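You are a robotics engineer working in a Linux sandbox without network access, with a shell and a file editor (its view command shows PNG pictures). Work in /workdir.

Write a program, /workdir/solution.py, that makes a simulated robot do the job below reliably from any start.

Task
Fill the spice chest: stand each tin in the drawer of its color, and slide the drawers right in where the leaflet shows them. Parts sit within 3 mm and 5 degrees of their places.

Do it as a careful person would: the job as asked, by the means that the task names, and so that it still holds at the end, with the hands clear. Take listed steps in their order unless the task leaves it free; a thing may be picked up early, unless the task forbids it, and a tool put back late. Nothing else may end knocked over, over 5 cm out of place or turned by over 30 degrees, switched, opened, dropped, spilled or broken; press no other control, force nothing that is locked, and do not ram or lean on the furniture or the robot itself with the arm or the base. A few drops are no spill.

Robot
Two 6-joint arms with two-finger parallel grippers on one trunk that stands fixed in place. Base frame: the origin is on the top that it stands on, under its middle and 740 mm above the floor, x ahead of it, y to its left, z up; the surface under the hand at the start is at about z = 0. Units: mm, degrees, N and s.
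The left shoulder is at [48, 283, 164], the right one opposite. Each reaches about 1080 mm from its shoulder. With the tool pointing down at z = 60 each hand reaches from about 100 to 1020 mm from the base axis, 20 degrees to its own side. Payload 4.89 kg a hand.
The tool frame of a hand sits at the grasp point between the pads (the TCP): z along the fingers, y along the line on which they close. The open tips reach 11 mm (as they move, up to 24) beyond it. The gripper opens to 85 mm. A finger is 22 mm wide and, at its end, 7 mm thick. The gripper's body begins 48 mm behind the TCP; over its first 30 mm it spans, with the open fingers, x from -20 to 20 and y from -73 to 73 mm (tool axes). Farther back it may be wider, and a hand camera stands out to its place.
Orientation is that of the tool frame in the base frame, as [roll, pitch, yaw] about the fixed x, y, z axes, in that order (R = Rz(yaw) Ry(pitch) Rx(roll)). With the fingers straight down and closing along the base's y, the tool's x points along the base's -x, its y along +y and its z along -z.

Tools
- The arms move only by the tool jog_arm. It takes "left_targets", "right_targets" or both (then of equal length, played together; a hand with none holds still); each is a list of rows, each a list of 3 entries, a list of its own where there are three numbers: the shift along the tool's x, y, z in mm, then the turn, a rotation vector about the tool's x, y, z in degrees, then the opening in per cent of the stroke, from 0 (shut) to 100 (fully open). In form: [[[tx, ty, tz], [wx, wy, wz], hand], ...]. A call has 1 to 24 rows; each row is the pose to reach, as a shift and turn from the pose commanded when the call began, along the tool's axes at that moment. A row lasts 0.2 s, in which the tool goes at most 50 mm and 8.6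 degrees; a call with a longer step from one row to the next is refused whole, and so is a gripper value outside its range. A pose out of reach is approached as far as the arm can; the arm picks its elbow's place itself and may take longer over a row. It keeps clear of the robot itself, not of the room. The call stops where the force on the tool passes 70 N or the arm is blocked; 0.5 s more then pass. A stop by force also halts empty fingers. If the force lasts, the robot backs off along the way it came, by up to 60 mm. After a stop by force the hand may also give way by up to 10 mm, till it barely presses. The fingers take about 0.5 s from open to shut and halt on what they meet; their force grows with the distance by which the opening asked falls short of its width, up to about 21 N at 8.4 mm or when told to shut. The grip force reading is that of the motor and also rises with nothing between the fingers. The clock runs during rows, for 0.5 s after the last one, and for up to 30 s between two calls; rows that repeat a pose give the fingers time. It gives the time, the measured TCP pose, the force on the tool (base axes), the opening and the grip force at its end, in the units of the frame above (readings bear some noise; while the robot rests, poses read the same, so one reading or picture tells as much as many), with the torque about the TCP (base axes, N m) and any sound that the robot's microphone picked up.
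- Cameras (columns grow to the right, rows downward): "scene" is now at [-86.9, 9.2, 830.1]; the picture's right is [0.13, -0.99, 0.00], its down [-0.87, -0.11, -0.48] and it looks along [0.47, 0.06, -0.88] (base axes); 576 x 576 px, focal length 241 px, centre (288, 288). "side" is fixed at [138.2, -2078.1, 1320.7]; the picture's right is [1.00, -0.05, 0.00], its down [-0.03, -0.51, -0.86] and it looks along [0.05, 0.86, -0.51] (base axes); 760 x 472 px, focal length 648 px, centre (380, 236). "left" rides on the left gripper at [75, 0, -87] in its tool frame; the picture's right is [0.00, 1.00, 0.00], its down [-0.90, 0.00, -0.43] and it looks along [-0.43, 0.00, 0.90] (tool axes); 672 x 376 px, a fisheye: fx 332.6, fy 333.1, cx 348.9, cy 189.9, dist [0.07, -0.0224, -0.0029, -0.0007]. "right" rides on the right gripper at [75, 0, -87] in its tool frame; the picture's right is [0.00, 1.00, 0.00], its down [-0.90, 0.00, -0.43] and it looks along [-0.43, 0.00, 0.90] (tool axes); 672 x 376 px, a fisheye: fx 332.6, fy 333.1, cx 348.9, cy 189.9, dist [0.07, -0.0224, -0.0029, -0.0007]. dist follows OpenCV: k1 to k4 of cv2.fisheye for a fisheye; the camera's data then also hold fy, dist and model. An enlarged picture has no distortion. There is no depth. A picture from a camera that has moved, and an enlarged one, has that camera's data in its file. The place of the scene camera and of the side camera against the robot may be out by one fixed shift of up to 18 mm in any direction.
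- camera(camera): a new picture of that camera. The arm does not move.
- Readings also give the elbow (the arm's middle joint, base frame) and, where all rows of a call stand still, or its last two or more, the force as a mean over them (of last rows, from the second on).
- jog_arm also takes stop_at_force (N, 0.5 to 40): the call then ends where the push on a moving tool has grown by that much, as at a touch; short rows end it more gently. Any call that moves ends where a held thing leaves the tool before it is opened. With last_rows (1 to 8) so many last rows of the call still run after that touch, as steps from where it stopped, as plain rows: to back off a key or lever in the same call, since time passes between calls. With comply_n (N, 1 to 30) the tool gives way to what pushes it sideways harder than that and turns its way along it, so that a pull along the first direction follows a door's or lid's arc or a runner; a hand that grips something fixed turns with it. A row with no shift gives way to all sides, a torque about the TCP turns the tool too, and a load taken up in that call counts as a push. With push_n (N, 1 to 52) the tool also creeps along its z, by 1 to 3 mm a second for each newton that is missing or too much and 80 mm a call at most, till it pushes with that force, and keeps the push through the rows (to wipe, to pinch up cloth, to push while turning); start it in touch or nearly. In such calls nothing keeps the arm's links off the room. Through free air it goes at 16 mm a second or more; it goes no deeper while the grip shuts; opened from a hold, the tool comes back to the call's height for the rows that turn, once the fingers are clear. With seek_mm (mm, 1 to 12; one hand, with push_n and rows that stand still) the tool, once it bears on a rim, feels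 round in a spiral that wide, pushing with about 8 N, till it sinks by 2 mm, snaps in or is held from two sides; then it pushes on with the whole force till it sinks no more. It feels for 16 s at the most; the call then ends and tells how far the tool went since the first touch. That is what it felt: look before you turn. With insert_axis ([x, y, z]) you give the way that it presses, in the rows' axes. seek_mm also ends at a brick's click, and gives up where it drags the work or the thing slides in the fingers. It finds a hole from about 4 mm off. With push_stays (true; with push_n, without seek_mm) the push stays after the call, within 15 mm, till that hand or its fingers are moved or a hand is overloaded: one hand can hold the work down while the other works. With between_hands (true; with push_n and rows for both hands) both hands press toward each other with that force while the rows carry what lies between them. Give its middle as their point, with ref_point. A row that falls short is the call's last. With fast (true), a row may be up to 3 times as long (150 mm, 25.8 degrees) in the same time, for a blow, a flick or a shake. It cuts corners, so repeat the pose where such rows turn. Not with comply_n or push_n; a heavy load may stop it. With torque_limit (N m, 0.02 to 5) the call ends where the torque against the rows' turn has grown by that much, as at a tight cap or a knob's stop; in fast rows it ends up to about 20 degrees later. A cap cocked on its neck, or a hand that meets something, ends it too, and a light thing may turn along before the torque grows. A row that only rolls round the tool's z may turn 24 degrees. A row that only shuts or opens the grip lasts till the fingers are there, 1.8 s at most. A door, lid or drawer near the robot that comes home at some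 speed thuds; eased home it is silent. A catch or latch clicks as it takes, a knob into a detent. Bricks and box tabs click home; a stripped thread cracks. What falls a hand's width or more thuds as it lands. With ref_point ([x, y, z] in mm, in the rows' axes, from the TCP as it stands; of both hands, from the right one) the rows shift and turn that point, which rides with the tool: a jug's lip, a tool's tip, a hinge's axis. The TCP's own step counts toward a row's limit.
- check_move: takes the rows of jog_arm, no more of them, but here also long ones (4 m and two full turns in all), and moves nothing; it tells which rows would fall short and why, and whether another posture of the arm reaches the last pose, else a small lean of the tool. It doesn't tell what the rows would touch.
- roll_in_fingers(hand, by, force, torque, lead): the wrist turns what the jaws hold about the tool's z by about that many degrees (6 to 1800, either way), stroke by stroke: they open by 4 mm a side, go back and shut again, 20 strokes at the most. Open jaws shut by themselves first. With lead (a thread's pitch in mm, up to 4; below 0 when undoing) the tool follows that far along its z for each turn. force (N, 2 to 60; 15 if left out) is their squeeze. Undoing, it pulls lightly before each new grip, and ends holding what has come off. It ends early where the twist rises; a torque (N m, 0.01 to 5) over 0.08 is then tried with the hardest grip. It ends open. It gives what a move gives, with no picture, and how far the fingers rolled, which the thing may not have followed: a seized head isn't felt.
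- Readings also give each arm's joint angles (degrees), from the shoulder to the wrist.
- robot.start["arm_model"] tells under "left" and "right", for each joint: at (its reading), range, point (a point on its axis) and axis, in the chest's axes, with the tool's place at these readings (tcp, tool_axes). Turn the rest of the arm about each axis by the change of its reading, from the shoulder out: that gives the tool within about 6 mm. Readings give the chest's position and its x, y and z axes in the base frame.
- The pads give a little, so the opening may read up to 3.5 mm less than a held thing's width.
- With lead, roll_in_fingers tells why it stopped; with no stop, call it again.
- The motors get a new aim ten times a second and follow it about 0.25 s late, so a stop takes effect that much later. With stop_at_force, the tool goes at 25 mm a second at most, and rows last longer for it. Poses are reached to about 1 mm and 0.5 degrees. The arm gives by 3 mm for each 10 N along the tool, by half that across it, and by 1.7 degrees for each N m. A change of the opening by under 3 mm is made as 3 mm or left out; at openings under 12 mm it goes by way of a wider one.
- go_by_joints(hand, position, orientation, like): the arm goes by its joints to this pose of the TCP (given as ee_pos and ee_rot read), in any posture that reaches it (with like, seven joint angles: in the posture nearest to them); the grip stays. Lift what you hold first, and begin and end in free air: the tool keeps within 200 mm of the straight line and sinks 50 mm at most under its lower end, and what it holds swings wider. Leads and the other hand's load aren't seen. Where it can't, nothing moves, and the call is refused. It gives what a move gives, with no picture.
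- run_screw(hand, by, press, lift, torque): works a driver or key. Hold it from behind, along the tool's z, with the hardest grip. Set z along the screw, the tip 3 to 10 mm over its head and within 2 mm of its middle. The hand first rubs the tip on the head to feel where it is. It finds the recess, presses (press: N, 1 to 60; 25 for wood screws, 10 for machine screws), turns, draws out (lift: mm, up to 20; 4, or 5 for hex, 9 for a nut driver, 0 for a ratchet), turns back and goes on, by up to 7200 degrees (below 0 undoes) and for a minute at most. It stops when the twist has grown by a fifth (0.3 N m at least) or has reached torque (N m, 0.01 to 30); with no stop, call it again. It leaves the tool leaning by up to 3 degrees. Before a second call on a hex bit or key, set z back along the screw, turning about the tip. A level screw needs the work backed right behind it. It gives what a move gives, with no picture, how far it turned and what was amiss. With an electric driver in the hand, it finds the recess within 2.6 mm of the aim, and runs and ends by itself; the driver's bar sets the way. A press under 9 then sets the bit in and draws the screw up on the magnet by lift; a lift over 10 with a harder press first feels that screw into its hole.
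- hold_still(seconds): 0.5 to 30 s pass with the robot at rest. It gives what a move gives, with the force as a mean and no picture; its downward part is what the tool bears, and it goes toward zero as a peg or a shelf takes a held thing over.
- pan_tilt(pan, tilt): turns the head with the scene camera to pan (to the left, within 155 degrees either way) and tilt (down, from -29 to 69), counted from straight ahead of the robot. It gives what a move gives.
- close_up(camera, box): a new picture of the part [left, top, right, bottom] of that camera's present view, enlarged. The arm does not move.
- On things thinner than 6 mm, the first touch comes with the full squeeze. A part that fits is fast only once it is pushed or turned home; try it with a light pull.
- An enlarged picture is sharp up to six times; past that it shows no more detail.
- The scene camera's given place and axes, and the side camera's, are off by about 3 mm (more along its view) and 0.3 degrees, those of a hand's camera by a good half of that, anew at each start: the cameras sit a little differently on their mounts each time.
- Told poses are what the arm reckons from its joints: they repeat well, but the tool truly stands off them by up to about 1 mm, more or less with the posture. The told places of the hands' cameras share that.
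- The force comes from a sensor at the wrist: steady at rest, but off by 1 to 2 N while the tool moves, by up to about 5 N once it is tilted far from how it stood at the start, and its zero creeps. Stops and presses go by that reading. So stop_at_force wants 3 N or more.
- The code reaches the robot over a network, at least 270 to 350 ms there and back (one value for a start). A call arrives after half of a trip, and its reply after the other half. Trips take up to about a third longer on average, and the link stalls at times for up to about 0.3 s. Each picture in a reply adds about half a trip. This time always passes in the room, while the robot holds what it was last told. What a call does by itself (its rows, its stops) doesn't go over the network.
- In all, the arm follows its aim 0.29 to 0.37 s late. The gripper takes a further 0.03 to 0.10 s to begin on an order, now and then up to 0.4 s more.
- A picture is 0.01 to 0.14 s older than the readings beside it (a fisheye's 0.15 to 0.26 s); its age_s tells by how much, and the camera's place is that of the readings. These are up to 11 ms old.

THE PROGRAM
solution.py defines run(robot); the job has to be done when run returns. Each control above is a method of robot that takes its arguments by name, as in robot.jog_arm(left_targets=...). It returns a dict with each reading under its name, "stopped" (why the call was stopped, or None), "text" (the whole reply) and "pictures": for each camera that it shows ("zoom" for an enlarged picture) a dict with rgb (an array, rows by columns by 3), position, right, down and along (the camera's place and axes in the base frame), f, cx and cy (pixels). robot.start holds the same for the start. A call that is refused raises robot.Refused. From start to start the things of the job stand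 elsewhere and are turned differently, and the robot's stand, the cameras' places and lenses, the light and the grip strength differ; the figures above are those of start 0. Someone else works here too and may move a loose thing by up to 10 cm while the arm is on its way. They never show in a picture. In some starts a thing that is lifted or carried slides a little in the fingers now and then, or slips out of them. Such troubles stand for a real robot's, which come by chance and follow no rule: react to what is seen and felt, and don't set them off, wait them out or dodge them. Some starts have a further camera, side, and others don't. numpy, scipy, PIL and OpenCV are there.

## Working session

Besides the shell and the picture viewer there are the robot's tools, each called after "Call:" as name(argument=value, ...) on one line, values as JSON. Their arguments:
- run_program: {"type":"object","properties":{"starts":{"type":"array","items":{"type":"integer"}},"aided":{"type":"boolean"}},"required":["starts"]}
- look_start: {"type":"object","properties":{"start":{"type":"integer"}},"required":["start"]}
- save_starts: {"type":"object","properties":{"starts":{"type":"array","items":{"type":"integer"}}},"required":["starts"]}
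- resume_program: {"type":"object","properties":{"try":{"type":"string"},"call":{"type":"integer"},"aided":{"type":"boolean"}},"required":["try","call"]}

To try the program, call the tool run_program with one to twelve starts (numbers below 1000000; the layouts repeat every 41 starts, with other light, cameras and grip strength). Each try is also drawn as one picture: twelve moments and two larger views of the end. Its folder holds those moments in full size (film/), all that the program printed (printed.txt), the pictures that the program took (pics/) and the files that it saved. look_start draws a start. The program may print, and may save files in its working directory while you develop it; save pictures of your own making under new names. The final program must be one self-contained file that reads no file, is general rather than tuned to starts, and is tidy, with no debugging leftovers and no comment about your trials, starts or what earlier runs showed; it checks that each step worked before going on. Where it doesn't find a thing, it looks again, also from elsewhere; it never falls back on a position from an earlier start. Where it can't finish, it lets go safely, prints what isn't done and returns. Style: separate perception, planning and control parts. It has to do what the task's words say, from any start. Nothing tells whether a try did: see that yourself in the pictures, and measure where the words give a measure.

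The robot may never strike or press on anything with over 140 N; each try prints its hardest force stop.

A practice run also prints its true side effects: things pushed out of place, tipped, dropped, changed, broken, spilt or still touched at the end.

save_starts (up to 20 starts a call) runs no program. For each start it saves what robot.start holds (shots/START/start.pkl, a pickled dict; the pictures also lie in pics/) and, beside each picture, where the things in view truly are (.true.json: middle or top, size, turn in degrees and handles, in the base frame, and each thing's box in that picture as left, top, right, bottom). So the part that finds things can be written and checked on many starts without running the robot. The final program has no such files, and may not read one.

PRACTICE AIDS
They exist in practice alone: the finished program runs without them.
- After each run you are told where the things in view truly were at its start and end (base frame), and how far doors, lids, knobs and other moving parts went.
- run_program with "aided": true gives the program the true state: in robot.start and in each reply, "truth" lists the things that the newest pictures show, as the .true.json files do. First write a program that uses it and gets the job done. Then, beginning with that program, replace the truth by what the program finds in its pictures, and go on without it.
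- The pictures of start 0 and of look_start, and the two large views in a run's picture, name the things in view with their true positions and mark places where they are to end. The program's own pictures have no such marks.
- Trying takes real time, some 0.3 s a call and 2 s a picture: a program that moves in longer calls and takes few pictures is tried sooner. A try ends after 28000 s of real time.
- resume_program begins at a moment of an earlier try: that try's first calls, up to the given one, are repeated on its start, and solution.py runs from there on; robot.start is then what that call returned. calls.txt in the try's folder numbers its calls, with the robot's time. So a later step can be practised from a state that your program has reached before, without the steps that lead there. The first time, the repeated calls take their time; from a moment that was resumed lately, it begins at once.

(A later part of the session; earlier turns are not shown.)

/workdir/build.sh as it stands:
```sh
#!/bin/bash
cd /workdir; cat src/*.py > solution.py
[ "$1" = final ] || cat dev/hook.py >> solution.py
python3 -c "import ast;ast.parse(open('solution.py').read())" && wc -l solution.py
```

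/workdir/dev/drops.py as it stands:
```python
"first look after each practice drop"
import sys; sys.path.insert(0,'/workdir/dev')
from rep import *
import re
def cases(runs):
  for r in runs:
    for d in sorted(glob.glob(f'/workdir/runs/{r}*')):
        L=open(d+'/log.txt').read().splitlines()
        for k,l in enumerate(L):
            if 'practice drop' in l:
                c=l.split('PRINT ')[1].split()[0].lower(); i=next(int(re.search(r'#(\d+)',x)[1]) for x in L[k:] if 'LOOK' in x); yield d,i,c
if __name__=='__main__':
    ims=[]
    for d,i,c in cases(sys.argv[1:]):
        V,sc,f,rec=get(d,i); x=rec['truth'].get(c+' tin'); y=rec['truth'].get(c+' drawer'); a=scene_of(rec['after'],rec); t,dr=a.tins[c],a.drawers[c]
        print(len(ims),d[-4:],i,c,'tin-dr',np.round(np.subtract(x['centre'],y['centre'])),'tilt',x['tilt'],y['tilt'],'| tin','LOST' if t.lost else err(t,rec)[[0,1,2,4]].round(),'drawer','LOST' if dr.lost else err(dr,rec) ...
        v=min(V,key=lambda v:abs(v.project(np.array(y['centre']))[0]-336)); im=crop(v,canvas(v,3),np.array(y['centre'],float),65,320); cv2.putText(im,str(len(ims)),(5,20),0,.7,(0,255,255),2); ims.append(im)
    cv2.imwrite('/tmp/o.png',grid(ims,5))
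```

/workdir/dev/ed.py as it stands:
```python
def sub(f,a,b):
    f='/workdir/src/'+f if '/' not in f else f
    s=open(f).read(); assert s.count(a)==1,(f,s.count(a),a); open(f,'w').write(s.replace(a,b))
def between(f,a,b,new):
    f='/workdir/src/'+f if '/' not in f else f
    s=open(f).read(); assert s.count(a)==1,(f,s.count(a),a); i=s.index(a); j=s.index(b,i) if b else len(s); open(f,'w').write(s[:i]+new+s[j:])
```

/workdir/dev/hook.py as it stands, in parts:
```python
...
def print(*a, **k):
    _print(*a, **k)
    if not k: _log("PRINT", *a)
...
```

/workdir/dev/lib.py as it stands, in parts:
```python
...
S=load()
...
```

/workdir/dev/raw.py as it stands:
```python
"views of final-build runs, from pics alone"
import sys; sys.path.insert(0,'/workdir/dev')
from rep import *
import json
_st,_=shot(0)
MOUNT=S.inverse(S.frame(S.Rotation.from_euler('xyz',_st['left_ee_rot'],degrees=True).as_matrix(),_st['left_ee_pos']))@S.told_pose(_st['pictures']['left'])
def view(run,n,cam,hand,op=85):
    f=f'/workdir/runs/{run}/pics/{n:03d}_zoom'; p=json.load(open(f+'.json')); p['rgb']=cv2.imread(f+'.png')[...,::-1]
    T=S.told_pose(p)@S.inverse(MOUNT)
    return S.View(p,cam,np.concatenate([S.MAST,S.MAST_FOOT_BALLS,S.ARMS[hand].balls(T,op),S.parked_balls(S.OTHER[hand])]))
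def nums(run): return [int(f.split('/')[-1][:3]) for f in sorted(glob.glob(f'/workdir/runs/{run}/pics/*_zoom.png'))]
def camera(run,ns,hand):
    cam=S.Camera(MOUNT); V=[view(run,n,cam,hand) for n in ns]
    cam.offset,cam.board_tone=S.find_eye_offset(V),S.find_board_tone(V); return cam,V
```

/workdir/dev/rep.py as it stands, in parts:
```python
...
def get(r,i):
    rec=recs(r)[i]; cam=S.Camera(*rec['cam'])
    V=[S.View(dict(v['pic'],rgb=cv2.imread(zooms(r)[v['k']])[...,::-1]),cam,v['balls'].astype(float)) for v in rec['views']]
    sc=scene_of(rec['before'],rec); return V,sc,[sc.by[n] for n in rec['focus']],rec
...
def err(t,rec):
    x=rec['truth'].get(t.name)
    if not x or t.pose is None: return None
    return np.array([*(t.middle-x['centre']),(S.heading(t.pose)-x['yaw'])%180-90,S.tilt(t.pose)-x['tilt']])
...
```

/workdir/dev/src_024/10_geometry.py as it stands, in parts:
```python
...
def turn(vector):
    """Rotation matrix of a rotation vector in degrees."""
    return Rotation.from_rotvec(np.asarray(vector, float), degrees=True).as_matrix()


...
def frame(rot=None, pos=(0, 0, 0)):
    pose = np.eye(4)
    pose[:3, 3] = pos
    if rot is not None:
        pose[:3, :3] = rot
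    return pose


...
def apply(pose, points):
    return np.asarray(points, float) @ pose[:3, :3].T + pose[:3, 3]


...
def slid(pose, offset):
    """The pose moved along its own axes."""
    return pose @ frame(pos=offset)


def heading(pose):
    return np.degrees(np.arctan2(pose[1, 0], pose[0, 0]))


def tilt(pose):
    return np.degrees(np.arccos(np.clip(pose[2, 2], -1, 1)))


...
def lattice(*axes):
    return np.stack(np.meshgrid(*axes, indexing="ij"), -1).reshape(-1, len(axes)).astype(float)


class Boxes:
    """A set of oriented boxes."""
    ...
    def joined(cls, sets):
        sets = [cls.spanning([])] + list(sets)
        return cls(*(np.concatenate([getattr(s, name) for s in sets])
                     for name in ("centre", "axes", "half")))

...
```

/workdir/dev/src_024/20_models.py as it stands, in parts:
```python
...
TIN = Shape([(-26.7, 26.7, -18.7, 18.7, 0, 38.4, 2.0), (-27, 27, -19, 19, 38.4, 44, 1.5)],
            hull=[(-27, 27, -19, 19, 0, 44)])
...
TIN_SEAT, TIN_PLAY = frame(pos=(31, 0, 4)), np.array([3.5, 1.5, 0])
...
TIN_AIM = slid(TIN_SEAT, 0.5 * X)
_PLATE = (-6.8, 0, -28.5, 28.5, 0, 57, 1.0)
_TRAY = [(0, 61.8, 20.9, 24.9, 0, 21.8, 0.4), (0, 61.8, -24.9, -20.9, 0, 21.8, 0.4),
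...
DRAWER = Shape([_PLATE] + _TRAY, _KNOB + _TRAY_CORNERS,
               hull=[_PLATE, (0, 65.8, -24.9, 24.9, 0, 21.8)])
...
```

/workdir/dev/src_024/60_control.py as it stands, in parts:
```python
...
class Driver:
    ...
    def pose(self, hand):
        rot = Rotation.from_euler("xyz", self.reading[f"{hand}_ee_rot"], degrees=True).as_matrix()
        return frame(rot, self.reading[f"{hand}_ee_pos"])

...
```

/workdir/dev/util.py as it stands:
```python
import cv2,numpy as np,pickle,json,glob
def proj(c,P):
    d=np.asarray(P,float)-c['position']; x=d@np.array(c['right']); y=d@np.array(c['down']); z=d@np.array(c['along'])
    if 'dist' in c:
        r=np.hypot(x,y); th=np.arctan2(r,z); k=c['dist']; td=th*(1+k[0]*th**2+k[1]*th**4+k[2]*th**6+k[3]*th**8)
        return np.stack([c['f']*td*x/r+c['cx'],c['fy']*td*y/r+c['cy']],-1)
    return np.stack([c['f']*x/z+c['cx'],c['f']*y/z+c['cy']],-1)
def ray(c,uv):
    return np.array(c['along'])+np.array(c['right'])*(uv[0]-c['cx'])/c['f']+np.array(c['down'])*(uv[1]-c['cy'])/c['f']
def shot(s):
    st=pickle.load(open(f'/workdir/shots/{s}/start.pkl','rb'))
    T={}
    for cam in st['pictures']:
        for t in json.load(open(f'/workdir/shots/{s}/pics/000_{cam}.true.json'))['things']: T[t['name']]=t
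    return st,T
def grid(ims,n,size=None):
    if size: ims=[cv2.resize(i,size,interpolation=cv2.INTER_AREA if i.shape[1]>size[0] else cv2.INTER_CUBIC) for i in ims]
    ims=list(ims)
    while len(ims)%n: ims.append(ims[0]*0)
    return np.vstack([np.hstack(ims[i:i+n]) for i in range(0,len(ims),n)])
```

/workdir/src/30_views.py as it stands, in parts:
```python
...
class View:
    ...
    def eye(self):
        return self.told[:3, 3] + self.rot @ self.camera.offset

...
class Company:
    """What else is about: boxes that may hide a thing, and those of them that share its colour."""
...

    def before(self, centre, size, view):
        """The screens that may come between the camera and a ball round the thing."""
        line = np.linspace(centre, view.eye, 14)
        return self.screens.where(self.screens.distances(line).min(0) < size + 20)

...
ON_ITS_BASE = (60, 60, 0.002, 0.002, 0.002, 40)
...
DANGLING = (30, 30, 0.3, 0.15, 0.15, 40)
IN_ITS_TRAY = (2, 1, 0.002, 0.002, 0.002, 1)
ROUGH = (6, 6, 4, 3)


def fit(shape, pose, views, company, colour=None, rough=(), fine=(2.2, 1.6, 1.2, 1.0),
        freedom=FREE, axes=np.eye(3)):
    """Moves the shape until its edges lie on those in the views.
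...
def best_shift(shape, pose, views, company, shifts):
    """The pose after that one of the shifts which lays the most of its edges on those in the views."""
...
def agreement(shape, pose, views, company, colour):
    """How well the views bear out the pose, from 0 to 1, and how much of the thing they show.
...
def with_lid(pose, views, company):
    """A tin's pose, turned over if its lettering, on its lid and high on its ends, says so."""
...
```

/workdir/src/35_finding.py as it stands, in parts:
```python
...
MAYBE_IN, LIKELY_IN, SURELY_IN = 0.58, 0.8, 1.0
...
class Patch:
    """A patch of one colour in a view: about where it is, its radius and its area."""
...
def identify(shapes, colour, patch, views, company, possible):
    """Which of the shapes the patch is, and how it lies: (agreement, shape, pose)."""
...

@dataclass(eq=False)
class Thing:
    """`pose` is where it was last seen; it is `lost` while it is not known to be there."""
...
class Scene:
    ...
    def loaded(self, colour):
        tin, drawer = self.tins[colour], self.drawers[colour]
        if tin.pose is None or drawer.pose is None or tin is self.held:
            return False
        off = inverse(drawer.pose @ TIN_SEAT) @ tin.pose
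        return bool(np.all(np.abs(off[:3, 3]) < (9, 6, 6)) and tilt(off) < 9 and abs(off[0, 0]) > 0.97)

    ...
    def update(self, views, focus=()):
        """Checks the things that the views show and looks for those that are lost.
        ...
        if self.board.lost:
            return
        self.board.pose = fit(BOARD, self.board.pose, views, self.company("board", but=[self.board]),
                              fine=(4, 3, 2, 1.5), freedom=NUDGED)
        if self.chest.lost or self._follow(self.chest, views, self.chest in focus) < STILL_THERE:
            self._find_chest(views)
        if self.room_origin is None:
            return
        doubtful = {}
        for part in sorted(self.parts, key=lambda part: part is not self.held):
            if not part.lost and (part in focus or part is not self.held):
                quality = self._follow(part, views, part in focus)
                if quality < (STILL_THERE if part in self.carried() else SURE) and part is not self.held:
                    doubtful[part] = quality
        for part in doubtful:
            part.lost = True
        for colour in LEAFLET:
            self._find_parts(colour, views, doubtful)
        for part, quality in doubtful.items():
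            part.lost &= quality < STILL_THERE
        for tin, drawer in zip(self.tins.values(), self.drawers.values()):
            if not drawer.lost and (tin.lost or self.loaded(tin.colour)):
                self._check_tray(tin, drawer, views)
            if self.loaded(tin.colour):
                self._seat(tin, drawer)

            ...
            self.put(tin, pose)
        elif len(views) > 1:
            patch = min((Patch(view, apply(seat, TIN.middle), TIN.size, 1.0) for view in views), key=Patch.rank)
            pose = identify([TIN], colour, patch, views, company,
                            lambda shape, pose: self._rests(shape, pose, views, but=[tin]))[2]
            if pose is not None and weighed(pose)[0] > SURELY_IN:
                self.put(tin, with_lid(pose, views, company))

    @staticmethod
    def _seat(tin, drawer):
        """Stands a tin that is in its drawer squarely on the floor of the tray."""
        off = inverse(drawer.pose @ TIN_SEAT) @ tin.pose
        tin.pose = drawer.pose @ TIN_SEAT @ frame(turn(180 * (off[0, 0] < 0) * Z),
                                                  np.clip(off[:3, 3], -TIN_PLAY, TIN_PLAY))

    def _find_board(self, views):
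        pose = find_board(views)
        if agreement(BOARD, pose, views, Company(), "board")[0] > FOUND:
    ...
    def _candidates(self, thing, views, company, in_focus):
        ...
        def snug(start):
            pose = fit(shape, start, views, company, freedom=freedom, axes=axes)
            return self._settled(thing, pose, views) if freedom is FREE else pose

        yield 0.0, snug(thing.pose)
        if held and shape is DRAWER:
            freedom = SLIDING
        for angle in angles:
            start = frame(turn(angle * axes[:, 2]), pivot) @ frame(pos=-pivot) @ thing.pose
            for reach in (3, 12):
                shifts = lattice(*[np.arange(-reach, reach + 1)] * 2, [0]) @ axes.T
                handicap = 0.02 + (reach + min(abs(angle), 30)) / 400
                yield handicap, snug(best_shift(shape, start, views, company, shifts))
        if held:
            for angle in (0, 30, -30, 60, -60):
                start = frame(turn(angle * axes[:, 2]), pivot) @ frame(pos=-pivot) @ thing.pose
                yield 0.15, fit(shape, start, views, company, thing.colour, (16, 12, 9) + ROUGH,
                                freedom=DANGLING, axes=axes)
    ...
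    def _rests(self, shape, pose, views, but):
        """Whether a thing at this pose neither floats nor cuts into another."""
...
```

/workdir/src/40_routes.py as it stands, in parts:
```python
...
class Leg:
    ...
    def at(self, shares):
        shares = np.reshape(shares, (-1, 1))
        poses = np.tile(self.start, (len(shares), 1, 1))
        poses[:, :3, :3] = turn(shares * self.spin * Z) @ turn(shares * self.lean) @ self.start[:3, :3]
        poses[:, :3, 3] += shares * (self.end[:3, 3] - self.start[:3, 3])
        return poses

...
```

```bash
cd /workdir && cat dev/rep.py && python3 dev/drops.py 025 && ls runs | tail -20
```

```text
"replay of recorded scene updates"
import sys; sys.path.insert(0,'/workdir/dev')
from lib import *
import functools,time
@functools.cache
def rundir(r): return sorted(glob.glob(f'/workdir/runs/{r}*'))[0] if r[0]!='/' else r
@functools.cache
def recs(r): return pickle.load(open(rundir(r)+'/updates.pkl','rb'))
@functools.cache
def zooms(r): return sorted(glob.glob(rundir(r)+'/pics/*_zoom.png'),key=lambda p:int(p.split('/')[-1].split('_')[0]))
def scene_of(state,rec):
    sc=S.Scene(); sc.by={t.name:t for t in sc.things}
    for n,(p,l) in state.items(): sc.by[n].pose,sc.by[n].lost=p,l
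    sc.held=sc.by.get(rec['held']); sc.room_origin=None if rec['origin'] is None else sc.board.pose[:3,3]; return sc
def get(r,i):
    rec=recs(r)[i]; cam=S.Camera(*rec['cam'])
    V=[S.View(dict(v['pic'],rgb=cv2.imread(zooms(r)[v['k']])[...,::-1]),cam,v['balls'].astype(float)) for v in rec['views']]
    sc=scene_of(rec['before'],rec); return V,sc,[sc.by[n] for n in rec['focus']],rec
def overlay(view,sc,things=None,k=1):
    im=canvas(view,k)
    for t in things or sc.things[1:]:
        if t.pose is not None and not t.lost and view.may_show(t.middle,t.shape.size): draw(im,view,t.shape,t.pose,sc.company(t.colour,[t]).screens,k=k)
    return im
def crop(view,im,pt,mm,size=440):
    k=im.shape[1]/view.open.shape[1]; c=(view.project(pt)+.5)*k; r=int(mm/view.pixel_size(pt)*k)
    return cv2.resize(cv2.getRectSubPix(im,(2*r,2*r),tuple(map(float,c))),(size,size),interpolation=cv2.INTER_AREA)
def err(t,rec):
    x=rec['truth'].get(t.name)
    if not x or t.pose is None: return None
    return np.array([*(t.middle-x['centre']),(S.heading(t.pose)-x['yaw'])%180-90,S.tilt(t.pose)-x['tilt']])
if __name__=='__main__':
    r=sys.argv[1]; ims=[]
    for a in sys.argv[2:]:
        V,sc,f,rec=get(r,int(a.rstrip('brn')))
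        if a[-1]=='r': sc.update(V,f)
        elif a[-1]!='b': sc=scene_of(rec['after'],rec)
        for v in V:
            im=canvas(v) if a[-1]=='n' else overlay(v,sc); cv2.putText(im,a,(5,20),0,.6,(255,255,255)); ims.append(cv2.copyMakeBorder(im,0,672-im.shape[0],0,672-im.shape[1],0))
    cv2.imwrite('/tmp/o.png',grid(ims,2 if len(ims)<5 else 3,None if len(ims)<5 else (500,500)))
0 6021 8 red tin-dr [ 5. -5. -3.] tilt 0 0 | tin [ 1. -3.  0.  0.] drawer [-0. -0. -0.  0.]
1 6021 29 yellow tin-dr [12.  1.  2.] tilt 55 0 | tin [-0. -1. -3.  0.] drawer [-3. -2. -0.  0.]
2 6021 66 blue tin-dr [12.  0.  2.] tilt 55 0 | tin [ 1.  0. -1. 83.] drawer [-2. -2. -1.  0.]
3 6021 118 green tin-dr [12. -2. -3.] tilt 0 0 | tin [ 1.  3. -0.  0.] drawer [ 0. -0. -1.  0.]
4 6021 136 cream tin-dr [ 2.  8. -3.] tilt 0 0 | tin [-2.  1. -0.  0.] drawer [ 0. -1. -1.  0.]
5 6024 8 red tin-dr [10. -2. -3.] tilt 0 0 | tin [-1.  2.  0.  0.] drawer [-1. -0. -0.  0.]
6 6024 38 yellow tin-dr [14. -2.  2.] tilt 51 0 | tin [-1.  0. -1. -1.] drawer [ 0.  4. -1.  0.]
7 6024 54 blue tin-dr [12.  0.  5.] tilt 23 0 | tin [  0.  -3.  -8. -23.] drawer [-1. -0. -0.  0.]
8 6024 73 green tin-dr [11.  2.  2.] tilt 53 0 | tin [ -0.   1.   3. -20.] drawer [-1. -4. 10.  5.]
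9 6024 96 cream tin-dr [8. 0. 2.] tilt 55 0 | tin [ 2.  0. -3.  1.] drawer [ 2.  1. -1.  0.]
10 6029 8 red tin-dr [ 7. -2. -3.] tilt 0 0 | tin [ 3.  2. -0.  0.] drawer [-1.  0. -1.  0.]
11 6029 26 yellow tin-dr [ -5. -11.  -3.] tilt 0 0 | tin [ 1. -1. -0.  0.] drawer [-1.  0. -1.  0.]
12 6029 44 blue tin-dr [16.  0.  6.] tilt 26 0 | tin [-11.  -1.  -9. -26.] drawer [-1.  0. -0.  0.]
13 6029 83 green tin-dr [ -1. -10.   2.] tilt 55 0 | tin [ -2.  -4.   7. 113.] drawer [ -2.  -5.   5. 168.]
14 6029 111 cream tin-dr [10.  0.  2.] tilt 53 0 | tin [-1.  0. -1. -2.] drawer [-2.  1. -0.  0.]
15 6030 9 red tin-dr [ 7. -1.  2.] tilt 54 0 | tin LOST drawer [ 1.  4. -0.  0.]
16 6030 17 yellow tin-dr [-19. -13.  15.] tilt 0 0 | tin [ 5. -3.  4. 18.] drawer [ 1.  0. -1.  0.]
17 6030 36 blue tin-dr [12.  5. -3.] tilt 0 0 | tin [-1.  0.  0.  0.] drawer [ 0.  0. -0.  0.]
18 6030 54 green tin-dr [  0. -12.   5.] tilt 23 0 | tin [  2.  -2.  -8. -23.] drawer [ 0. -1. -1.  0.]
19 6030 73 cream tin-dr [ 3.  9. -3.] tilt 0 0 | tin [ 1. -0. -0.  0.] drawer [ 1. -0. -1.  0.]
023_start6017
023_start6018
023_start6019
023_start6020
024_start6021
024_start6022
024_start6023
024_start6024
024_start6025
024_start6026
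024_start6027
024_start6028
024_start6029
024_start6030
024_start6031
024_start6032
025_start6021
025_start6024
025_start6029
025_start6030
```

View /tmp/o.png

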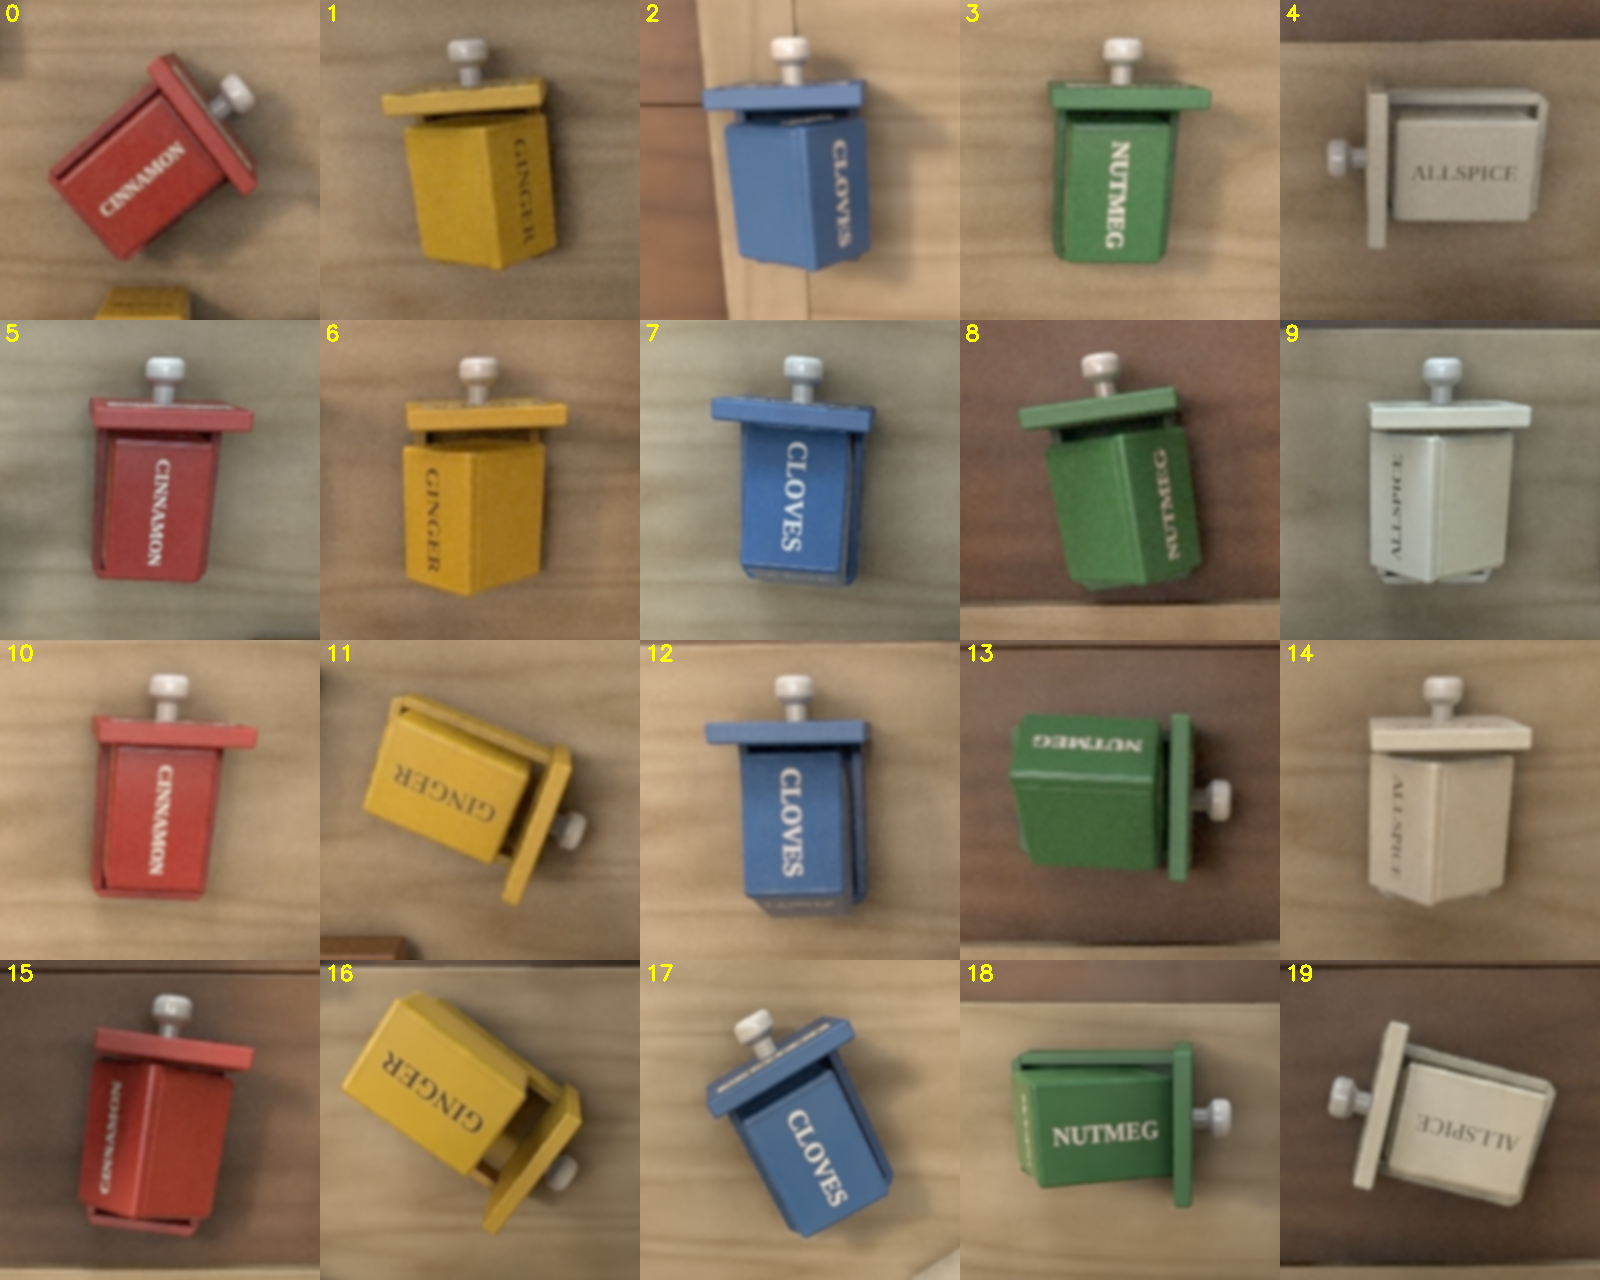

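```bash
cd /workdir && ./build.sh final && cp -r src dev/src_025 && cat dev/lib.py | head -30; cat > dev/lodged.py <<'EOF'
import sys; sys.path.insert(0,'/workdir/dev')
from drops import *
from multiprocessing import Pool
X,Y,Z=np.eye(3)
def lodged(rot,mid): return S.frame(S.turn(rot),mid)@S.frame(pos=-S.TIN.middle)
H=[lodged(54*X,(33,0,30.5)),lodged(-54*X,(33,0,30.5)),lodged(-23*Y,(34,0,34.5))]
def levels(sc,V,c):
    tin,dr=sc.tins[c],sc.drawers[c]; seat=dr.pose@S.TIN_SEAT
    company,others=sc.company(c,but=[tin]),sc.company(c,but=[tin,dr])
    shown=S.agreement(S.TIN,seat,V,company,c)[1]
    if shown<.45: return None
    bare=S.agreement(S.DRAWER,dr.pose,V,others,c)[0]
    def w(p):
        cover=S.Company(S.Boxes.joined([others.screens,S.TIN.boxes.at(p)]),others.kin)
        q=S.agreement(S.TIN,p,V,company,c)[0]
        return q+2*(S.agreement(S.DRAWER,dr.pose,V,cover,c)[0]-bare),q,p
    up=max((w(S.fit(S.TIN,S.slid(seat,x*X),V,company,freedom=S.IN_ITS_TRAY,axes=seat[:3,:3])) for x in (-3,0,3)),key=lambda e:e[0])
    out=[up]
    for h in H:
        p=S.best_shift(S.TIN,dr.pose@h,V,company,S.lattice(np.arange(-6,7),np.arange(-5,6),[0])@seat[:3,:3].T)
        out.append(w(S.fit(S.TIN,p,V,company,freedom=(3,3,.1,.3,.3,3),axes=seat[:3,:3])))
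    return out,shown
if __name__=='__main__':
  for n,(d,i,c) in enumerate(cases(['025'])):
    V,sc,f,rec=get(d,i); x=rec['truth'].get(c+' tin')
    o,shown=levels(sc,V,c); b=max(o,key=lambda e:e[0])
    print(n,len(V),c,'tilt',x['tilt'],' '.join('%.2f/%.2f'%e[:2] for e in o),'| err',np.round(S.apply(b[2],S.TIN.middle)-x['centre'],1),round(S.tilt(b[2])))
EOF
python3 dev/lodged.py
```

```text
2330 solution.py
import sys,types,glob
import os
sys.path.insert(0,'/workdir/dev')
from util import *
np.set_printoptions(precision=2,suppress=True,linewidth=160)
def load():
    m=types.ModuleType('S'); sys.modules['S']=m
    for f in sorted(glob.glob('/workdir/src/*.py')): exec(compile(open(f).read(),f,'exec'),m.__dict__)
    return m
S=load()
NONE=S.Boxes.spanning([])
def draw(im,view,shape,pose,screens=NONE,col=(0,255,0),k=1):
    p,a,t,o=S.visible_edges(shape,pose,view,screens)
    for u,v,ol in zip(view.project(p-.8*t),view.project(p+.8*t),o):
        cv2.line(im,tuple((((u+.5)*k-.5)*16).astype(int)),tuple((((v+.5)*k-.5)*16).astype(int)),col if ol else (255,255,0),1,cv2.LINE_AA,4)
def canvas(view,k=1,g=.7):
    im=(255*(np.clip(view.light-10,0,255)[...,::-1]/255.)**g*(.6+.4*view.open[...,None])).astype(np.uint8)
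    return cv2.resize(im,None,fx=k,fy=k,interpolation=cv2.INTER_CUBIC) if k!=1 else np.ascontiguousarray(im)
def handballs(T,op):
    h=S.hand_balls(min(op,85)).copy(); h[:,:3]=S.apply(T,h[:,:3]); return h
COL={'cinnamon':'red','ginger':'yellow','cloves':'blue','nutmeg':'green','allspice':'cream'}
SURV=(0,3,7,12,18,20,30,31,34,35,37,40)
def truth_things(T):
    "-> {(kind,colour):(shape,pose,tilt)}; tilted ones only roughly"
    o={}
    for n,t in T.items():
        w=n.split()
        if w[-1]=='tin' and w[0] in COL: k,sh=('tin',COL[w[0]]),S.TIN
        elif w[-1]=='drawer': k,sh=('drawer',w[0]),S.DRAWER
        elif n=='spice chest': k,sh=('chest','wood'),S.CHEST
0 2 red tilt 0 0.83/0.68 0.67/0.50 0.78/0.52 0.79/0.68 | err [-1.2 -1.5  0. ] 0
1 2 yellow tilt 55 0.62/0.57 0.62/0.57 0.83/0.78 0.58/0.50 | err [-0.8 -0.6 -0.5] 54
2 2 blue tilt 55 0.65/0.48 0.77/0.63 0.98/0.82 0.56/0.43 | err [-0.1 -0.1 -0.5] 54
3 2 green tilt 0 0.60/0.60 0.46/0.54 0.38/0.47 0.66/0.60 | err [ 5.3 -0.3  8.5] 23
4 2 cream tilt 0 0.89/0.77 0.64/0.59 0.68/0.55 0.80/0.67 | err [-1.3  0.1  0.5] 0
5 2 red tilt 0 0.71/0.63 0.68/0.56 0.66/0.54 0.73/0.61 | err [5.6 2.8 8.5] 23
6 2 yellow tilt 51 0.83/0.64 1.03/0.83 0.94/0.73 0.55/0.49 | err [-0.6 -0.2 -0.5] 54
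7 2 blue tilt 23 0.67/0.59 0.49/0.49 0.53/0.60 0.81/0.76 | err [-0.6  0.2  0.5] 23
8 2 green tilt 53 0.60/0.52 0.59/0.51 0.89/0.80 0.55/0.49 | err [-0.8 -0.3 -0.5] 54
9 2 cream tilt 55 0.63/0.57 0.98/0.81 0.80/0.62 0.65/0.53 | err [-0.2  0.4 -0.5] 54
10 2 red tilt 0 0.57/0.60 0.39/0.47 0.41/0.48 0.65/0.61 | err [8.1 0.2 8.5] 23
11 2 yellow tilt 0 1.03/0.85 0.77/0.60 0.77/0.61 0.90/0.68 | err [-1.1 -0.6 -0. ] 0
12 2 blue tilt 26 0.80/0.71 0.47/0.58 0.46/0.56 0.81/0.73 | err [-1.8  0.1 -0.5] 23
13 2 green tilt 55 0.62/0.61 0.82/0.80 0.74/0.69 0.47/0.49 | err [-0.6 -0.9 -0.5] 54
14 2 cream tilt 53 0.67/0.53 1.32/0.78 1.13/0.61 0.74/0.48 | err [-1.2  0.2 -0.5] 54
15 2 red tilt 54 0.50/0.52 0.49/0.47 0.45/0.48 0.46/0.51 | err [ 6.2 11.4 -5. ] 0
16 2 yellow tilt 0 0.65/0.59 0.80/0.50 0.80/0.51 0.80/0.54 | err [  4.5   2.1 -13.5] 54
17 2 blue tilt 0 1.24/0.88 0.95/0.59 0.92/0.56 0.93/0.57 | err [-0.   0.2  0. ] 0
18 2 green tilt 23 0.82/0.63 0.62/0.57 0.54/0.52 0.96/0.74 | err [0.7 1.  0.5] 23
19 2 cream tilt 0 0.80/0.65 0.92/0.59 0.75/0.60 0.79/0.66 | err [-3.6  1.3  4.5] 54
```

```bash
cd /workdir && cat > dev/lodged.py <<'EOF'
import sys; sys.path.insert(0,'/workdir/dev')
from drops import *
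from multiprocessing import Pool
X,Y,Z=np.eye(3)
def lodged(rot,mid): return S.frame(S.turn(rot),mid)@S.frame(pos=-S.TIN.middle)
H=[S.TIN_SEAT,lodged(54*X,(33,0,31)),lodged(-54*X,(33,0,31)),lodged(-23*Y,(34,0,34.5))]
def levels(sc,V,c):
    tin,dr=sc.tins[c],sc.drawers[c]; seat=dr.pose@S.TIN_SEAT
    company,others=sc.company(c,but=[tin]),sc.company(c,but=[tin,dr])
    shown=S.agreement(S.TIN,seat,V,company,c)[1]
    if shown<.45: return None
    def both(shape,p): return S.Company(S.Boxes.joined([others.screens,shape.boxes.at(p)]),S.Boxes.joined([others.kin,shape.hull.at(p)]))
    ax=seat[:3,:3]; sh=S.lattice(np.arange(-12,13),np.arange(-12,13),[0])@ax.T
    cov=both(S.TIN,seat); mid=dr.middle; ds=[dr.pose]
    for a in (0,8,-8):
        ds.append(S.best_shift(S.DRAWER,S.frame(S.turn(a*ax[:,2]),mid)@S.frame(pos=-mid)@dr.pose,V,cov,sh))
    ds=[S.fit(S.DRAWER,d,V,cov,freedom=S.ON_ITS_BASE,axes=ax) for d in ds]
    d=max(ds,key=lambda d:S.agreement(S.DRAWER,d,V,both(S.TIN,d@S.TIN_SEAT),c)[0])
    ax=d[:3,:3]; company=both(S.DRAWER,d); out=[]
    bare=S.agreement(S.DRAWER,d,V,others,c)[0]
    for k,h in enumerate(H):
        p=S.best_shift(S.TIN,d@h,V,company,S.lattice(np.arange(-4,5),np.arange(-1,2),[0])@ax.T)
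        p=S.fit(S.TIN,p,V,company,freedom=(3,3,.1,.3,.3,3) if k else S.IN_ITS_TRAY,axes=ax)
        q=S.agreement(S.TIN,p,V,company,c)[0]; g=S.agreement(S.DRAWER,d,V,S.Company(both(S.TIN,p).screens,others.kin),c)[0]
        out.append((q+2*(g-bare),q,p))
    return out,shown,d
if __name__=='__main__':
  for n,(d,i,c) in enumerate(cases(['025'])):
    V,sc,f,rec=get(d,i); x=rec['truth'].get(c+' tin'); y=rec['truth'].get(c+' drawer')
    o,shown,dp=levels(sc,V,c); b=max(o,key=lambda e:e[0])
    print(n,len(V),c,'tilt',x['tilt'],' '.join('%.2f/%.2f'%e[:2] for e in o),'| err',np.round(S.apply(b[2],S.TIN.middle)-x['centre'],1),round(S.tilt(b[2])),'dr before',np.round(sc.drawers[c].middle-y['centre']),'after',np.round(S.apply(dp,S.DRAWER.middle)-y['centre']))
EOF
python3 dev/lodged.py
```

```text
0 2 red tilt 0 1.09/0.82 0.80/0.56 0.78/0.59 0.92/0.65 | err [-0.1 -0.7  0. ] 0 dr before [-3. -1. -0.] after [ 0.  0. -0.]
1 2 yellow tilt 55 0.83/0.59 1.17/0.67 1.27/0.78 0.78/0.52 | err [-0.8 -0.6  0. ] 54 dr before [-3. -2. -0.] after [-0. -2. -0.]
2 2 blue tilt 55 0.85/0.58 1.27/0.63 1.45/0.81 0.76/0.46 | err [-0.2 -0.1 -0. ] 54 dr before [-2. -2. -1.] after [-0. -1. -1.]
3 2 green tilt 0 1.06/0.76 0.71/0.50 0.60/0.41 0.91/0.62 | err [-0.5 -0.7 -0. ] 0 dr before [-3.  4. -1.] after [ 0. -1. -1.]
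4 2 cream tilt 0 1.06/0.79 0.79/0.54 0.78/0.54 0.92/0.66 | err [-1.1  0.1  0.5] 0 dr before [-2. -3. -0.] after [ 0. -1. -0.]
5 2 red tilt 0 1.06/0.80 0.61/0.49 0.62/0.47 0.88/0.63 | err [-0.  -0.6 -0. ] 0 dr before [-2.  5. -1.] after [-0. -0. -1.]
6 2 yellow tilt 51 0.79/0.55 1.05/0.79 0.87/0.58 0.78/0.56 | err [-0.7  2.  -0. ] 54 dr before [ 0.  4. -1.] after [-1.  3. -1.]
7 2 blue tilt 23 0.97/0.73 0.68/0.56 0.65/0.55 1.18/0.77 | err [-0.7  0.2  0.5] 23 dr before [ 2. -3. -0.] after [-1. -0. -0.]
8 2 green tilt 53 0.78/0.60 1.28/0.72 1.42/0.84 0.82/0.57 | err [-0.5 -0.5  0. ] 54 dr before [-2. -3. -0.] after [-1. -1. -0.]
9 2 cream tilt 55 0.69/0.45 0.84/0.54 0.77/0.43 0.61/0.47 | err [-0.1  4.9 -0. ] 54 dr before [ 2.  1. -1.] after [-0.  6. -1.]
10 2 red tilt 0 0.94/0.75 0.77/0.60 0.68/0.52 0.86/0.70 | err [-0.5  0.5 -0. ] 0 dr before [ 2.  2. -1.] after [-1.  0. -1.]
11 2 yellow tilt 0 1.06/0.84 0.76/0.58 0.74/0.55 0.94/0.71 | err [-1.2 -0.5 -0. ] 0 dr before [-1.  0. -1.] after [-1.  0. -1.]
12 2 blue tilt 26 0.92/0.72 0.75/0.58 0.84/0.59 1.10/0.75 | err [-1.4  0.1 -0.5] 23 dr before [ 5.  1. -0.] after [-1.  0. -0.]
13 2 green tilt 55 0.79/0.70 1.05/0.80 0.94/0.70 0.72/0.59 | err [-0.6 -1.1 -0. ] 54 dr before [ 4.  3. -1.] after [ 3.  0. -1.]
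14 2 cream tilt 53 0.69/0.52 1.45/0.79 1.26/0.60 0.74/0.49 | err [-1.4  0.3  0. ] 54 dr before [-2.  1. -0.] after [-1.  1. -0.]
15 2 red tilt 54 0.73/0.60 0.93/0.63 0.82/0.52 0.62/0.52 | err [2.3 3.8 0. ] 54 dr before [ 6. 10. -0.] after [ 1.  4. -0.]
16 2 yellow tilt 0 0.64/0.58 0.66/0.51 0.66/0.46 0.64/0.47 | err [ 14.3   4.3 -13. ] 54 dr before [ 1.  0. -1.] after [ 0.  1. -1.]
17 2 blue tilt 0 1.26/0.89 0.94/0.57 0.90/0.52 0.91/0.57 | err [-0.   0.1  0. ] 0 dr before [ 0.  0. -0.] after [ 0.  1. -0.]
18 2 green tilt 23 0.71/0.56 0.84/0.57 0.86/0.60 1.09/0.72 | err [0.7 0.6 0.5] 23 dr before [ 0. -1. -1.] after [ 0.  0. -1.]
19 2 cream tilt 0 1.01/0.84 0.65/0.50 0.64/0.51 0.85/0.67 | err [ 0.7 -0.1 -0. ] 0 dr before [-3. -0. -1.] after [ 1. -0. -1.]
```

```bash
cd /workdir && cat /tmp/f.py; echo -----; cat /tmp/c.py; echo ------; cat dev/regress.py; cp /tmp/f.py dev/tray_false.py; cp /tmp/c.py dev/tray_true.py; ls runs | cut -c1-3 | sort | uniq -c
```

```text
"missing tin + empty drawer: how often is a tin imagined?"
import sys; sys.path.insert(0,'/workdir/dev')
from raw import *
n=0
for r in sys.argv[1:]:
    for dd in sorted(glob.glob(f'/workdir/runs/{r}*')):
      for i,rec in enumerate(recs(dd)):
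        if len(rec['views'])>1:
            V,_,f,rec=get(dd,i)
            for c in S.LEAFLET:
                sc=scene_of(rec['after'],dict(rec,origin=1)); t,d=sc.tins[c],sc.drawers[c]
                if not d.lost and not t.lost and t is not sc.held and not sc.loaded(c):
                    real=t.middle; t.lost,t.pose=True,None; sc._check_tray(t,d,V); n+=1
                    if not t.lost: print(dd[14:],i,c,'found at',(S.inverse(d.pose)@t.pose)[:3,3].round(),S.tilt(t.pose).round(),'from real',np.linalg.norm(t.middle-real).round(),flush=True)
print(n)
-----
import sys; sys.path.insert(0,'/workdir/dev')
from raw import *
for run,c,sets in (('024_start6029','yellow',[(221,),(224,227),(229,231,233,235),(240,242,244,246)]),('024_start6024','green',[(311,313),(315,317,319,321),(324,327,329,331),(334,336,338,340)])):
    N=nums(run); camR,V=camera(run,N[:4],'right'); sc0=S.Scene(); sc0.update(V)
    for ns in sets:
        for hand in S.ARMS:
            v=view(run,ns[-1],camR,hand)
        sc=scene_of({x.name:(x.pose,x.lost) for x in sc0.things},dict(held=None,origin=1)); t,d=sc.tins[c],sc.drawers[c]
        hand='left' if ns[0] in (221,224,229,324) else 'right'
        cam,V=camera(run,ns,hand) if len(ns)>1 else (camera(run,(229,231,233,235),hand)[0],None)
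        if V is None: V=[view(run,ns[0],cam,hand,56)]
        if c=='green':
            t.lost=d.lost=True; t.pose=None; sc.update(V); print(' first',d.lost,t.lost,d.middle)
        t.lost,t.pose=True,None; t0=time.time(); sc._check_tray(t,d,V)
        print(run,ns,'tin lost',t.lost,None if t.pose is None else (t.middle.round(),sc.loaded(c)),'%.1fs'%(time.time()-t0))
------
"replays all updates and lists those that end differently"
import sys; sys.path.insert(0,'/workdir/dev')
from rep import *
n=0
for r in sys.argv[1:]:
  for d in sorted(glob.glob(f'/workdir/runs/{r}*')):
    for i,rec in enumerate(recs(d)):
        V,sc,f,rec=get(d,i); sc.update(V,f); n+=1
        for t in sc.parts:
            p,l=rec['after'][t.name]
            if l!=t.lost or (p is None)!=(t.pose is None) or (p is not None and not S.close(p,t.pose,1,1.5)):
                e=err(t,rec); x=rec['truth'].get(t.name)
                print(d.split('/')[-1],i,t.name,'held' if t is sc.held else '','lost',l,'->',t.lost,'' if p is None or t.pose is None else np.round(S.apart(p,t.pose),1),'err new',e,'old',None if p is None or not x else (S.apply(p,t.shape.middle)-x['centre']).round(1),flush=True)
    recs.cache_clear()
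print(n,'updates')
      1 002
      1 005
      1 006
      1 007
     12 008
      1 009
      1 010
      1 011
      3 012
      6 013
     12 014
      1 015
      1 016
     12 017
      1 018
     12 020
     12 021
      6 022
     12 023
     12 024
      4 025
```

```bash
cd /workdir && cat > /tmp/e.py <<'EOF'
import sys; sys.path.insert(0,'/workdir/dev')
from ed import *
sub('20_models.py','''_PLATE = (-6.8''','''# How a tin that falls into a tray comes to rest: seated, rolled between the side walls, or up on the back wall.
TIN_LODGINGS = [TIN_SEAT] + [frame(turn(lean), middle) @ frame(pos=-TIN.middle) for lean, middle in (
    (54 * X, (33, 0, 31)), (-54 * X, (33, 0, 31)), (-23 * Y, (34, 0, 34.5)))]
_PLATE = (-6.8''')
sub('10_geometry.py','''def heading(pose):''','''def swivelled(pose, vector, pivot):
    """The pose turned about a point."""
    return frame(turn(vector), pivot) @ frame(pos=-pivot) @ pose


def heading(pose):''')
sub('35_finding.py','''            start = frame(turn(angle * axes[:, 2]), pivot) @ frame(pos=-pivot) @ thing.pose
            for reach''','''            start = swivelled(thing.pose, angle * axes[:, 2], pivot)
            for reach''')
sub('35_finding.py','''                start = frame(turn(angle * axes[:, 2]), pivot) @ frame(pos=-pivot) @ thing.pose
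                yield 0.15''','''                start = swivelled(thing.pose, angle * axes[:, 2], pivot)
                yield 0.15''')
sub('30_views.py','''    def before(self, centre, size, view):''','''    def plus(self, shape, pose):
        """The company with one more thing of the same colour."""
        return Company(Boxes.joined([self.screens, shape.boxes.at(pose)]),
                       Boxes.joined([self.kin, shape.hull.at(pose)]))

    def before(self, centre, size, view):''')
sub('30_views.py','''IN_ITS_TRAY = (2, 1, 0.002, 0.002, 0.002, 1)
''','''IN_ITS_TRAY = (2, 1, 0.002, 0.002, 0.002, 1)
LODGED = (3, 3, 0.1, 0.3, 0.3, 3)
''')
sub('35_finding.py','''@dataclass(eq=False)
class Thing:''','''def fit_together(drawer, lodging, views, company, colour):
    """The poses of a tin that is lodged in a drawer, and of the drawer, which may have been jolted."""
    axes, middle = drawer[:3, :3], apply(drawer, DRAWER.middle)

    def about(x, y):
        return lattice(np.arange(-x, x + 1), np.arange(-y, y + 1), [0]) @ axes.T

    def covered(pose):
        return company.plus(TIN, pose @ lodging)

    def refitted(pose):
        pose = best_shift(DRAWER, pose, views, covered(pose), about(12, 12))
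        return fit(DRAWER, pose, views, covered(pose), freedom=ON_ITS_BASE, axes=axes)

    drawer = max((refitted(swivelled(drawer, angle * axes[:, 2], middle)) for angle in (0, 8, -8)),
                 key=lambda pose: agreement(DRAWER, pose, views, covered(pose), colour)[0])
    under = company.plus(DRAWER, drawer)
    tin = best_shift(TIN, drawer @ lodging, views, under, about(4, 1))
    return fit(TIN, tin, views, under, freedom=IN_ITS_TRAY if lodging is TIN_SEAT else LODGED, axes=axes), drawer


def support(tin, drawer, views, company, colour, rival):
    """The evidence for a tin in a drawer, both given as poses, against an empty drawer at `rival`.

    It is how well the tin's own edges fit, and how well it accounts for those of the drawer
    that are not to be seen.
    """
    bare = max(agreement(DRAWER, pose, views, company, colour)[0] for pose in (drawer, rival))
    cover = Company(company.plus(TIN, tin).screens, company.kin)
    gain = agreement(DRAWER, drawer, views, cover, colour)[0] - bare
    return agreement(TIN, tin, views, company.plus(DRAWER, drawer), colour)[0] + 2 * gain


@dataclass(eq=False)
class Thing:''')
sub('35_finding.py','''        doubtful = {}
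        for part in sorted''','''        for tin, drawer in zip(self.tins.values(), self.drawers.values()):
            if tin.lost and tin.pose is not None and not drawer.lost and not self.loaded(tin.colour):
                self._search_tray(tin, drawer, views)
        doubtful = {}
        for part in sorted''')
between('35_finding.py','''            if not drawer.lost and (tin.lost or self.loaded(tin.colour)):''','''    @staticmethod
    def _seat''','''            if not drawer.lost and self.loaded(tin.colour):
                self._confirm_load(tin, drawer, views)
            if not drawer.lost and tin.lost:
                self._search_tray(tin, drawer, views)
            if self.loaded(tin.colour):
                self._seat(tin, drawer)

    def _tray_in_view(self, tin, drawer, views):
        return agreement(TIN, drawer.pose @ TIN_SEAT, views, self.company(tin.colour, but=[tin]),
                         tin.colour)[1] > 0.45

    def _confirm_load(self, tin, drawer, views):
        """Settles whether a tin still stands in its drawer, where its colour does not give it away."""
        tin.lost = False
        if not self._tray_in_view(tin, drawer, views):
            return
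        others = self.company(tin.colour, but=[tin, drawer])
        seats = (fit(TIN, drawer.pose @ slid(TIN_SEAT, x * X), views, others.plus(DRAWER, drawer.pose),
                     freedom=IN_ITS_TRAY, axes=drawer.pose[:3, :3]) for x in (0, -3, 3))
        if all(support(seat, drawer.pose, views, others, tin.colour, drawer.pose) < MAYBE_IN for seat in seats):
            tin.pose, tin.lost = None, True

    def _search_tray(self, tin, drawer, views):
        """Looks for a missing tin in its drawer, and then for one that lies on top of it."""
        if drawer is self.held or not self._tray_in_view(tin, drawer, views):
            return
        colour, others = tin.colour, self.company(tin.colour, but=[tin, drawer])

        def level(pair):
            return support(*pair, views, others, colour, rival=drawer.pose)

        pair = max((fit_together(drawer.pose, lodging, views, others, colour) for lodging in TIN_LODGINGS),
                   key=level)
        if level(pair) < (LIKELY_IN if len(views) > 1 else SURELY_IN):
            spot = apply(drawer.pose @ TIN_SEAT, TIN.middle)
            patch = min((Patch(view, spot, TIN.size, 1.0) for view in views), key=Patch.rank)
            pair = identify([TIN], colour, patch, views, others.plus(DRAWER, drawer.pose),
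                            lambda shape, pose: self._rests(shape, pose, views, but=[tin]))[2], drawer.pose
            if len(views) < 2 or pair[0] is None or level(pair) < SURELY_IN:
                return
        tin.pose, drawer.pose, tin.lost = *pair, False
        if not self.loaded(colour):
            tin.pose = with_lid(tin.pose, views, others)

''')
EOF
python3 /tmp/e.py && ./build.sh final && cat > dev/drops2.py <<'EOF'
import sys; sys.path.insert(0,'/workdir/dev')
from drops import *
for n,(d,i,c) in enumerate(cases(sys.argv[1:])):
    V,sc,f,rec=get(d,i); x=rec['truth'].get(c+' tin'); y=rec['truth'].get(c+' drawer'); t0=time.time(); sc.update(V,f); t,dr=sc.tins[c],sc.drawers[c]
    print(n,c,'tilt',x['tilt'],'| tin','LOST' if t.lost else err(t,rec)[[0,1,2,4]].round(),'drawer','LOST' if dr.lost else err(dr,rec)[[0,1,2,4]].round(),sc.loaded(c),'%.1fs'%(time.time()-t0))
EOF
sed -i 's/sc._check_tray(t,d,V)/sc._search_tray(t,d,V)/' dev/tray_false.py dev/tray_true.py
python3 dev/drops2.py 025 & python3 dev/tray_true.py > /tmp/tt.txt; wait; cat /tmp/tt.txt
```

```text
2388 solution.py
0 red tilt 0 | tin [ 1. -3.  0.  0.] drawer [-0. -0. -0.  0.] True 2.1s
1 yellow tilt 55 | tin [-1. -1.  0. -1.] drawer [-0. -1. -0.  0.] False 1.1s
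2 blue tilt 55 | tin [ 1.  0. -1. 83.] drawer [-2. -2. -1.  0.] False 11.3s
3 green tilt 0 | tin [ 1.  3. -0.  0.] drawer [ 0. -0. -1.  0.] True 1.6s
4 cream tilt 0 | tin [-2.  1. -0.  0.] drawer [ 0. -1. -1.  0.] True 1.3s
5 red tilt 0 | tin [-1.  2.  0.  0.] drawer [-1. -0. -0.  0.] True 1.3s
6 yellow tilt 51 | tin [-1.  1. -0.  3.] drawer [-0. -0. -1.  0.] False 0.9s
7 blue tilt 23 | tin [  0.  -3.  -8. -23.] drawer [-1. -0. -0.  0.] True 5.4s
8 green tilt 53 | tin [-0. -0.  0.  1.] drawer [-1. -1. -0.  0.] False 1.5s
9 cream tilt 55 | tin [-2.  0. -0. -1.] drawer [-0.  0. -1.  0.] False 1.6s
10 red tilt 0 | tin [ 3.  2. -0.  0.] drawer [-1.  0. -1.  0.] True 2.6s
11 yellow tilt 0 | tin [ 1. -1. -0.  0.] drawer [-1.  0. -1.  0.] True 1.7s
12 blue tilt 26 | tin [-1.  0. -0. -3.] drawer [-1.  0. -0.  0.] False 0.8s
13 green tilt 55 | tin [-1. -1. -0. -1.] drawer [-2.  0. -1.  0.] False 0.9s
14 cream tilt 53 | tin [-1.  0.  0.  1.] drawer [-1.  1. -0.  0.] False 0.8s
15 red tilt 54 | tin [ 2. -1.  0. -0.] drawer [ 1. -1. -0.  0.] False 0.9s
16 yellow tilt 0 | tin [ 5. -3.  4. 18.] drawer [ 1.  0. -1.  0.] False 2.2s
17 blue tilt 0 | tin [-1.  0.  0.  0.] drawer [ 0.  0. -0.  0.] True 4.5s
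18 green tilt 23 | tin [  2.  -2.  -8. -23.] drawer [ 0. -1. -1.  0.] True 7.6s
19 cream tilt 0 | tin [ 1. -0. -0.  0.] drawer [ 1. -0. -1.  0.] True 0.9s
024_start6029 (221,) tin lost False (array([256., 245.,  48.]), False) 0.4s
024_start6029 (224, 227) tin lost False (array([256., 245.,  40.]), True) 0.9s
024_start6029 (229, 231, 233, 235) tin lost False (array([257., 246.,  40.]), True) 1.4s
024_start6029 (240, 242, 244, 246) tin lost False (array([255., 245.,  40.]), True) 1.5s
 first False True [118.18 153.24  28.49]
024_start6024 (311, 313) tin lost True None 1.5s
 first False False [118.09 153.    28.5 ]
024_start6024 (315, 317, 319, 321) tin lost False (array([124., 154.,  26.]), True) 1.1s
 first False False [118.41 154.    28.54]
024_start6024 (324, 327, 329, 331) tin lost False (array([124., 156.,  26.]), True) 1.4s
 first False False [118.41 153.2   28.48]
024_start6024 (334, 336, 338, 340) tin lost False (array([124., 154.,  26.]), True) 1.4s
```

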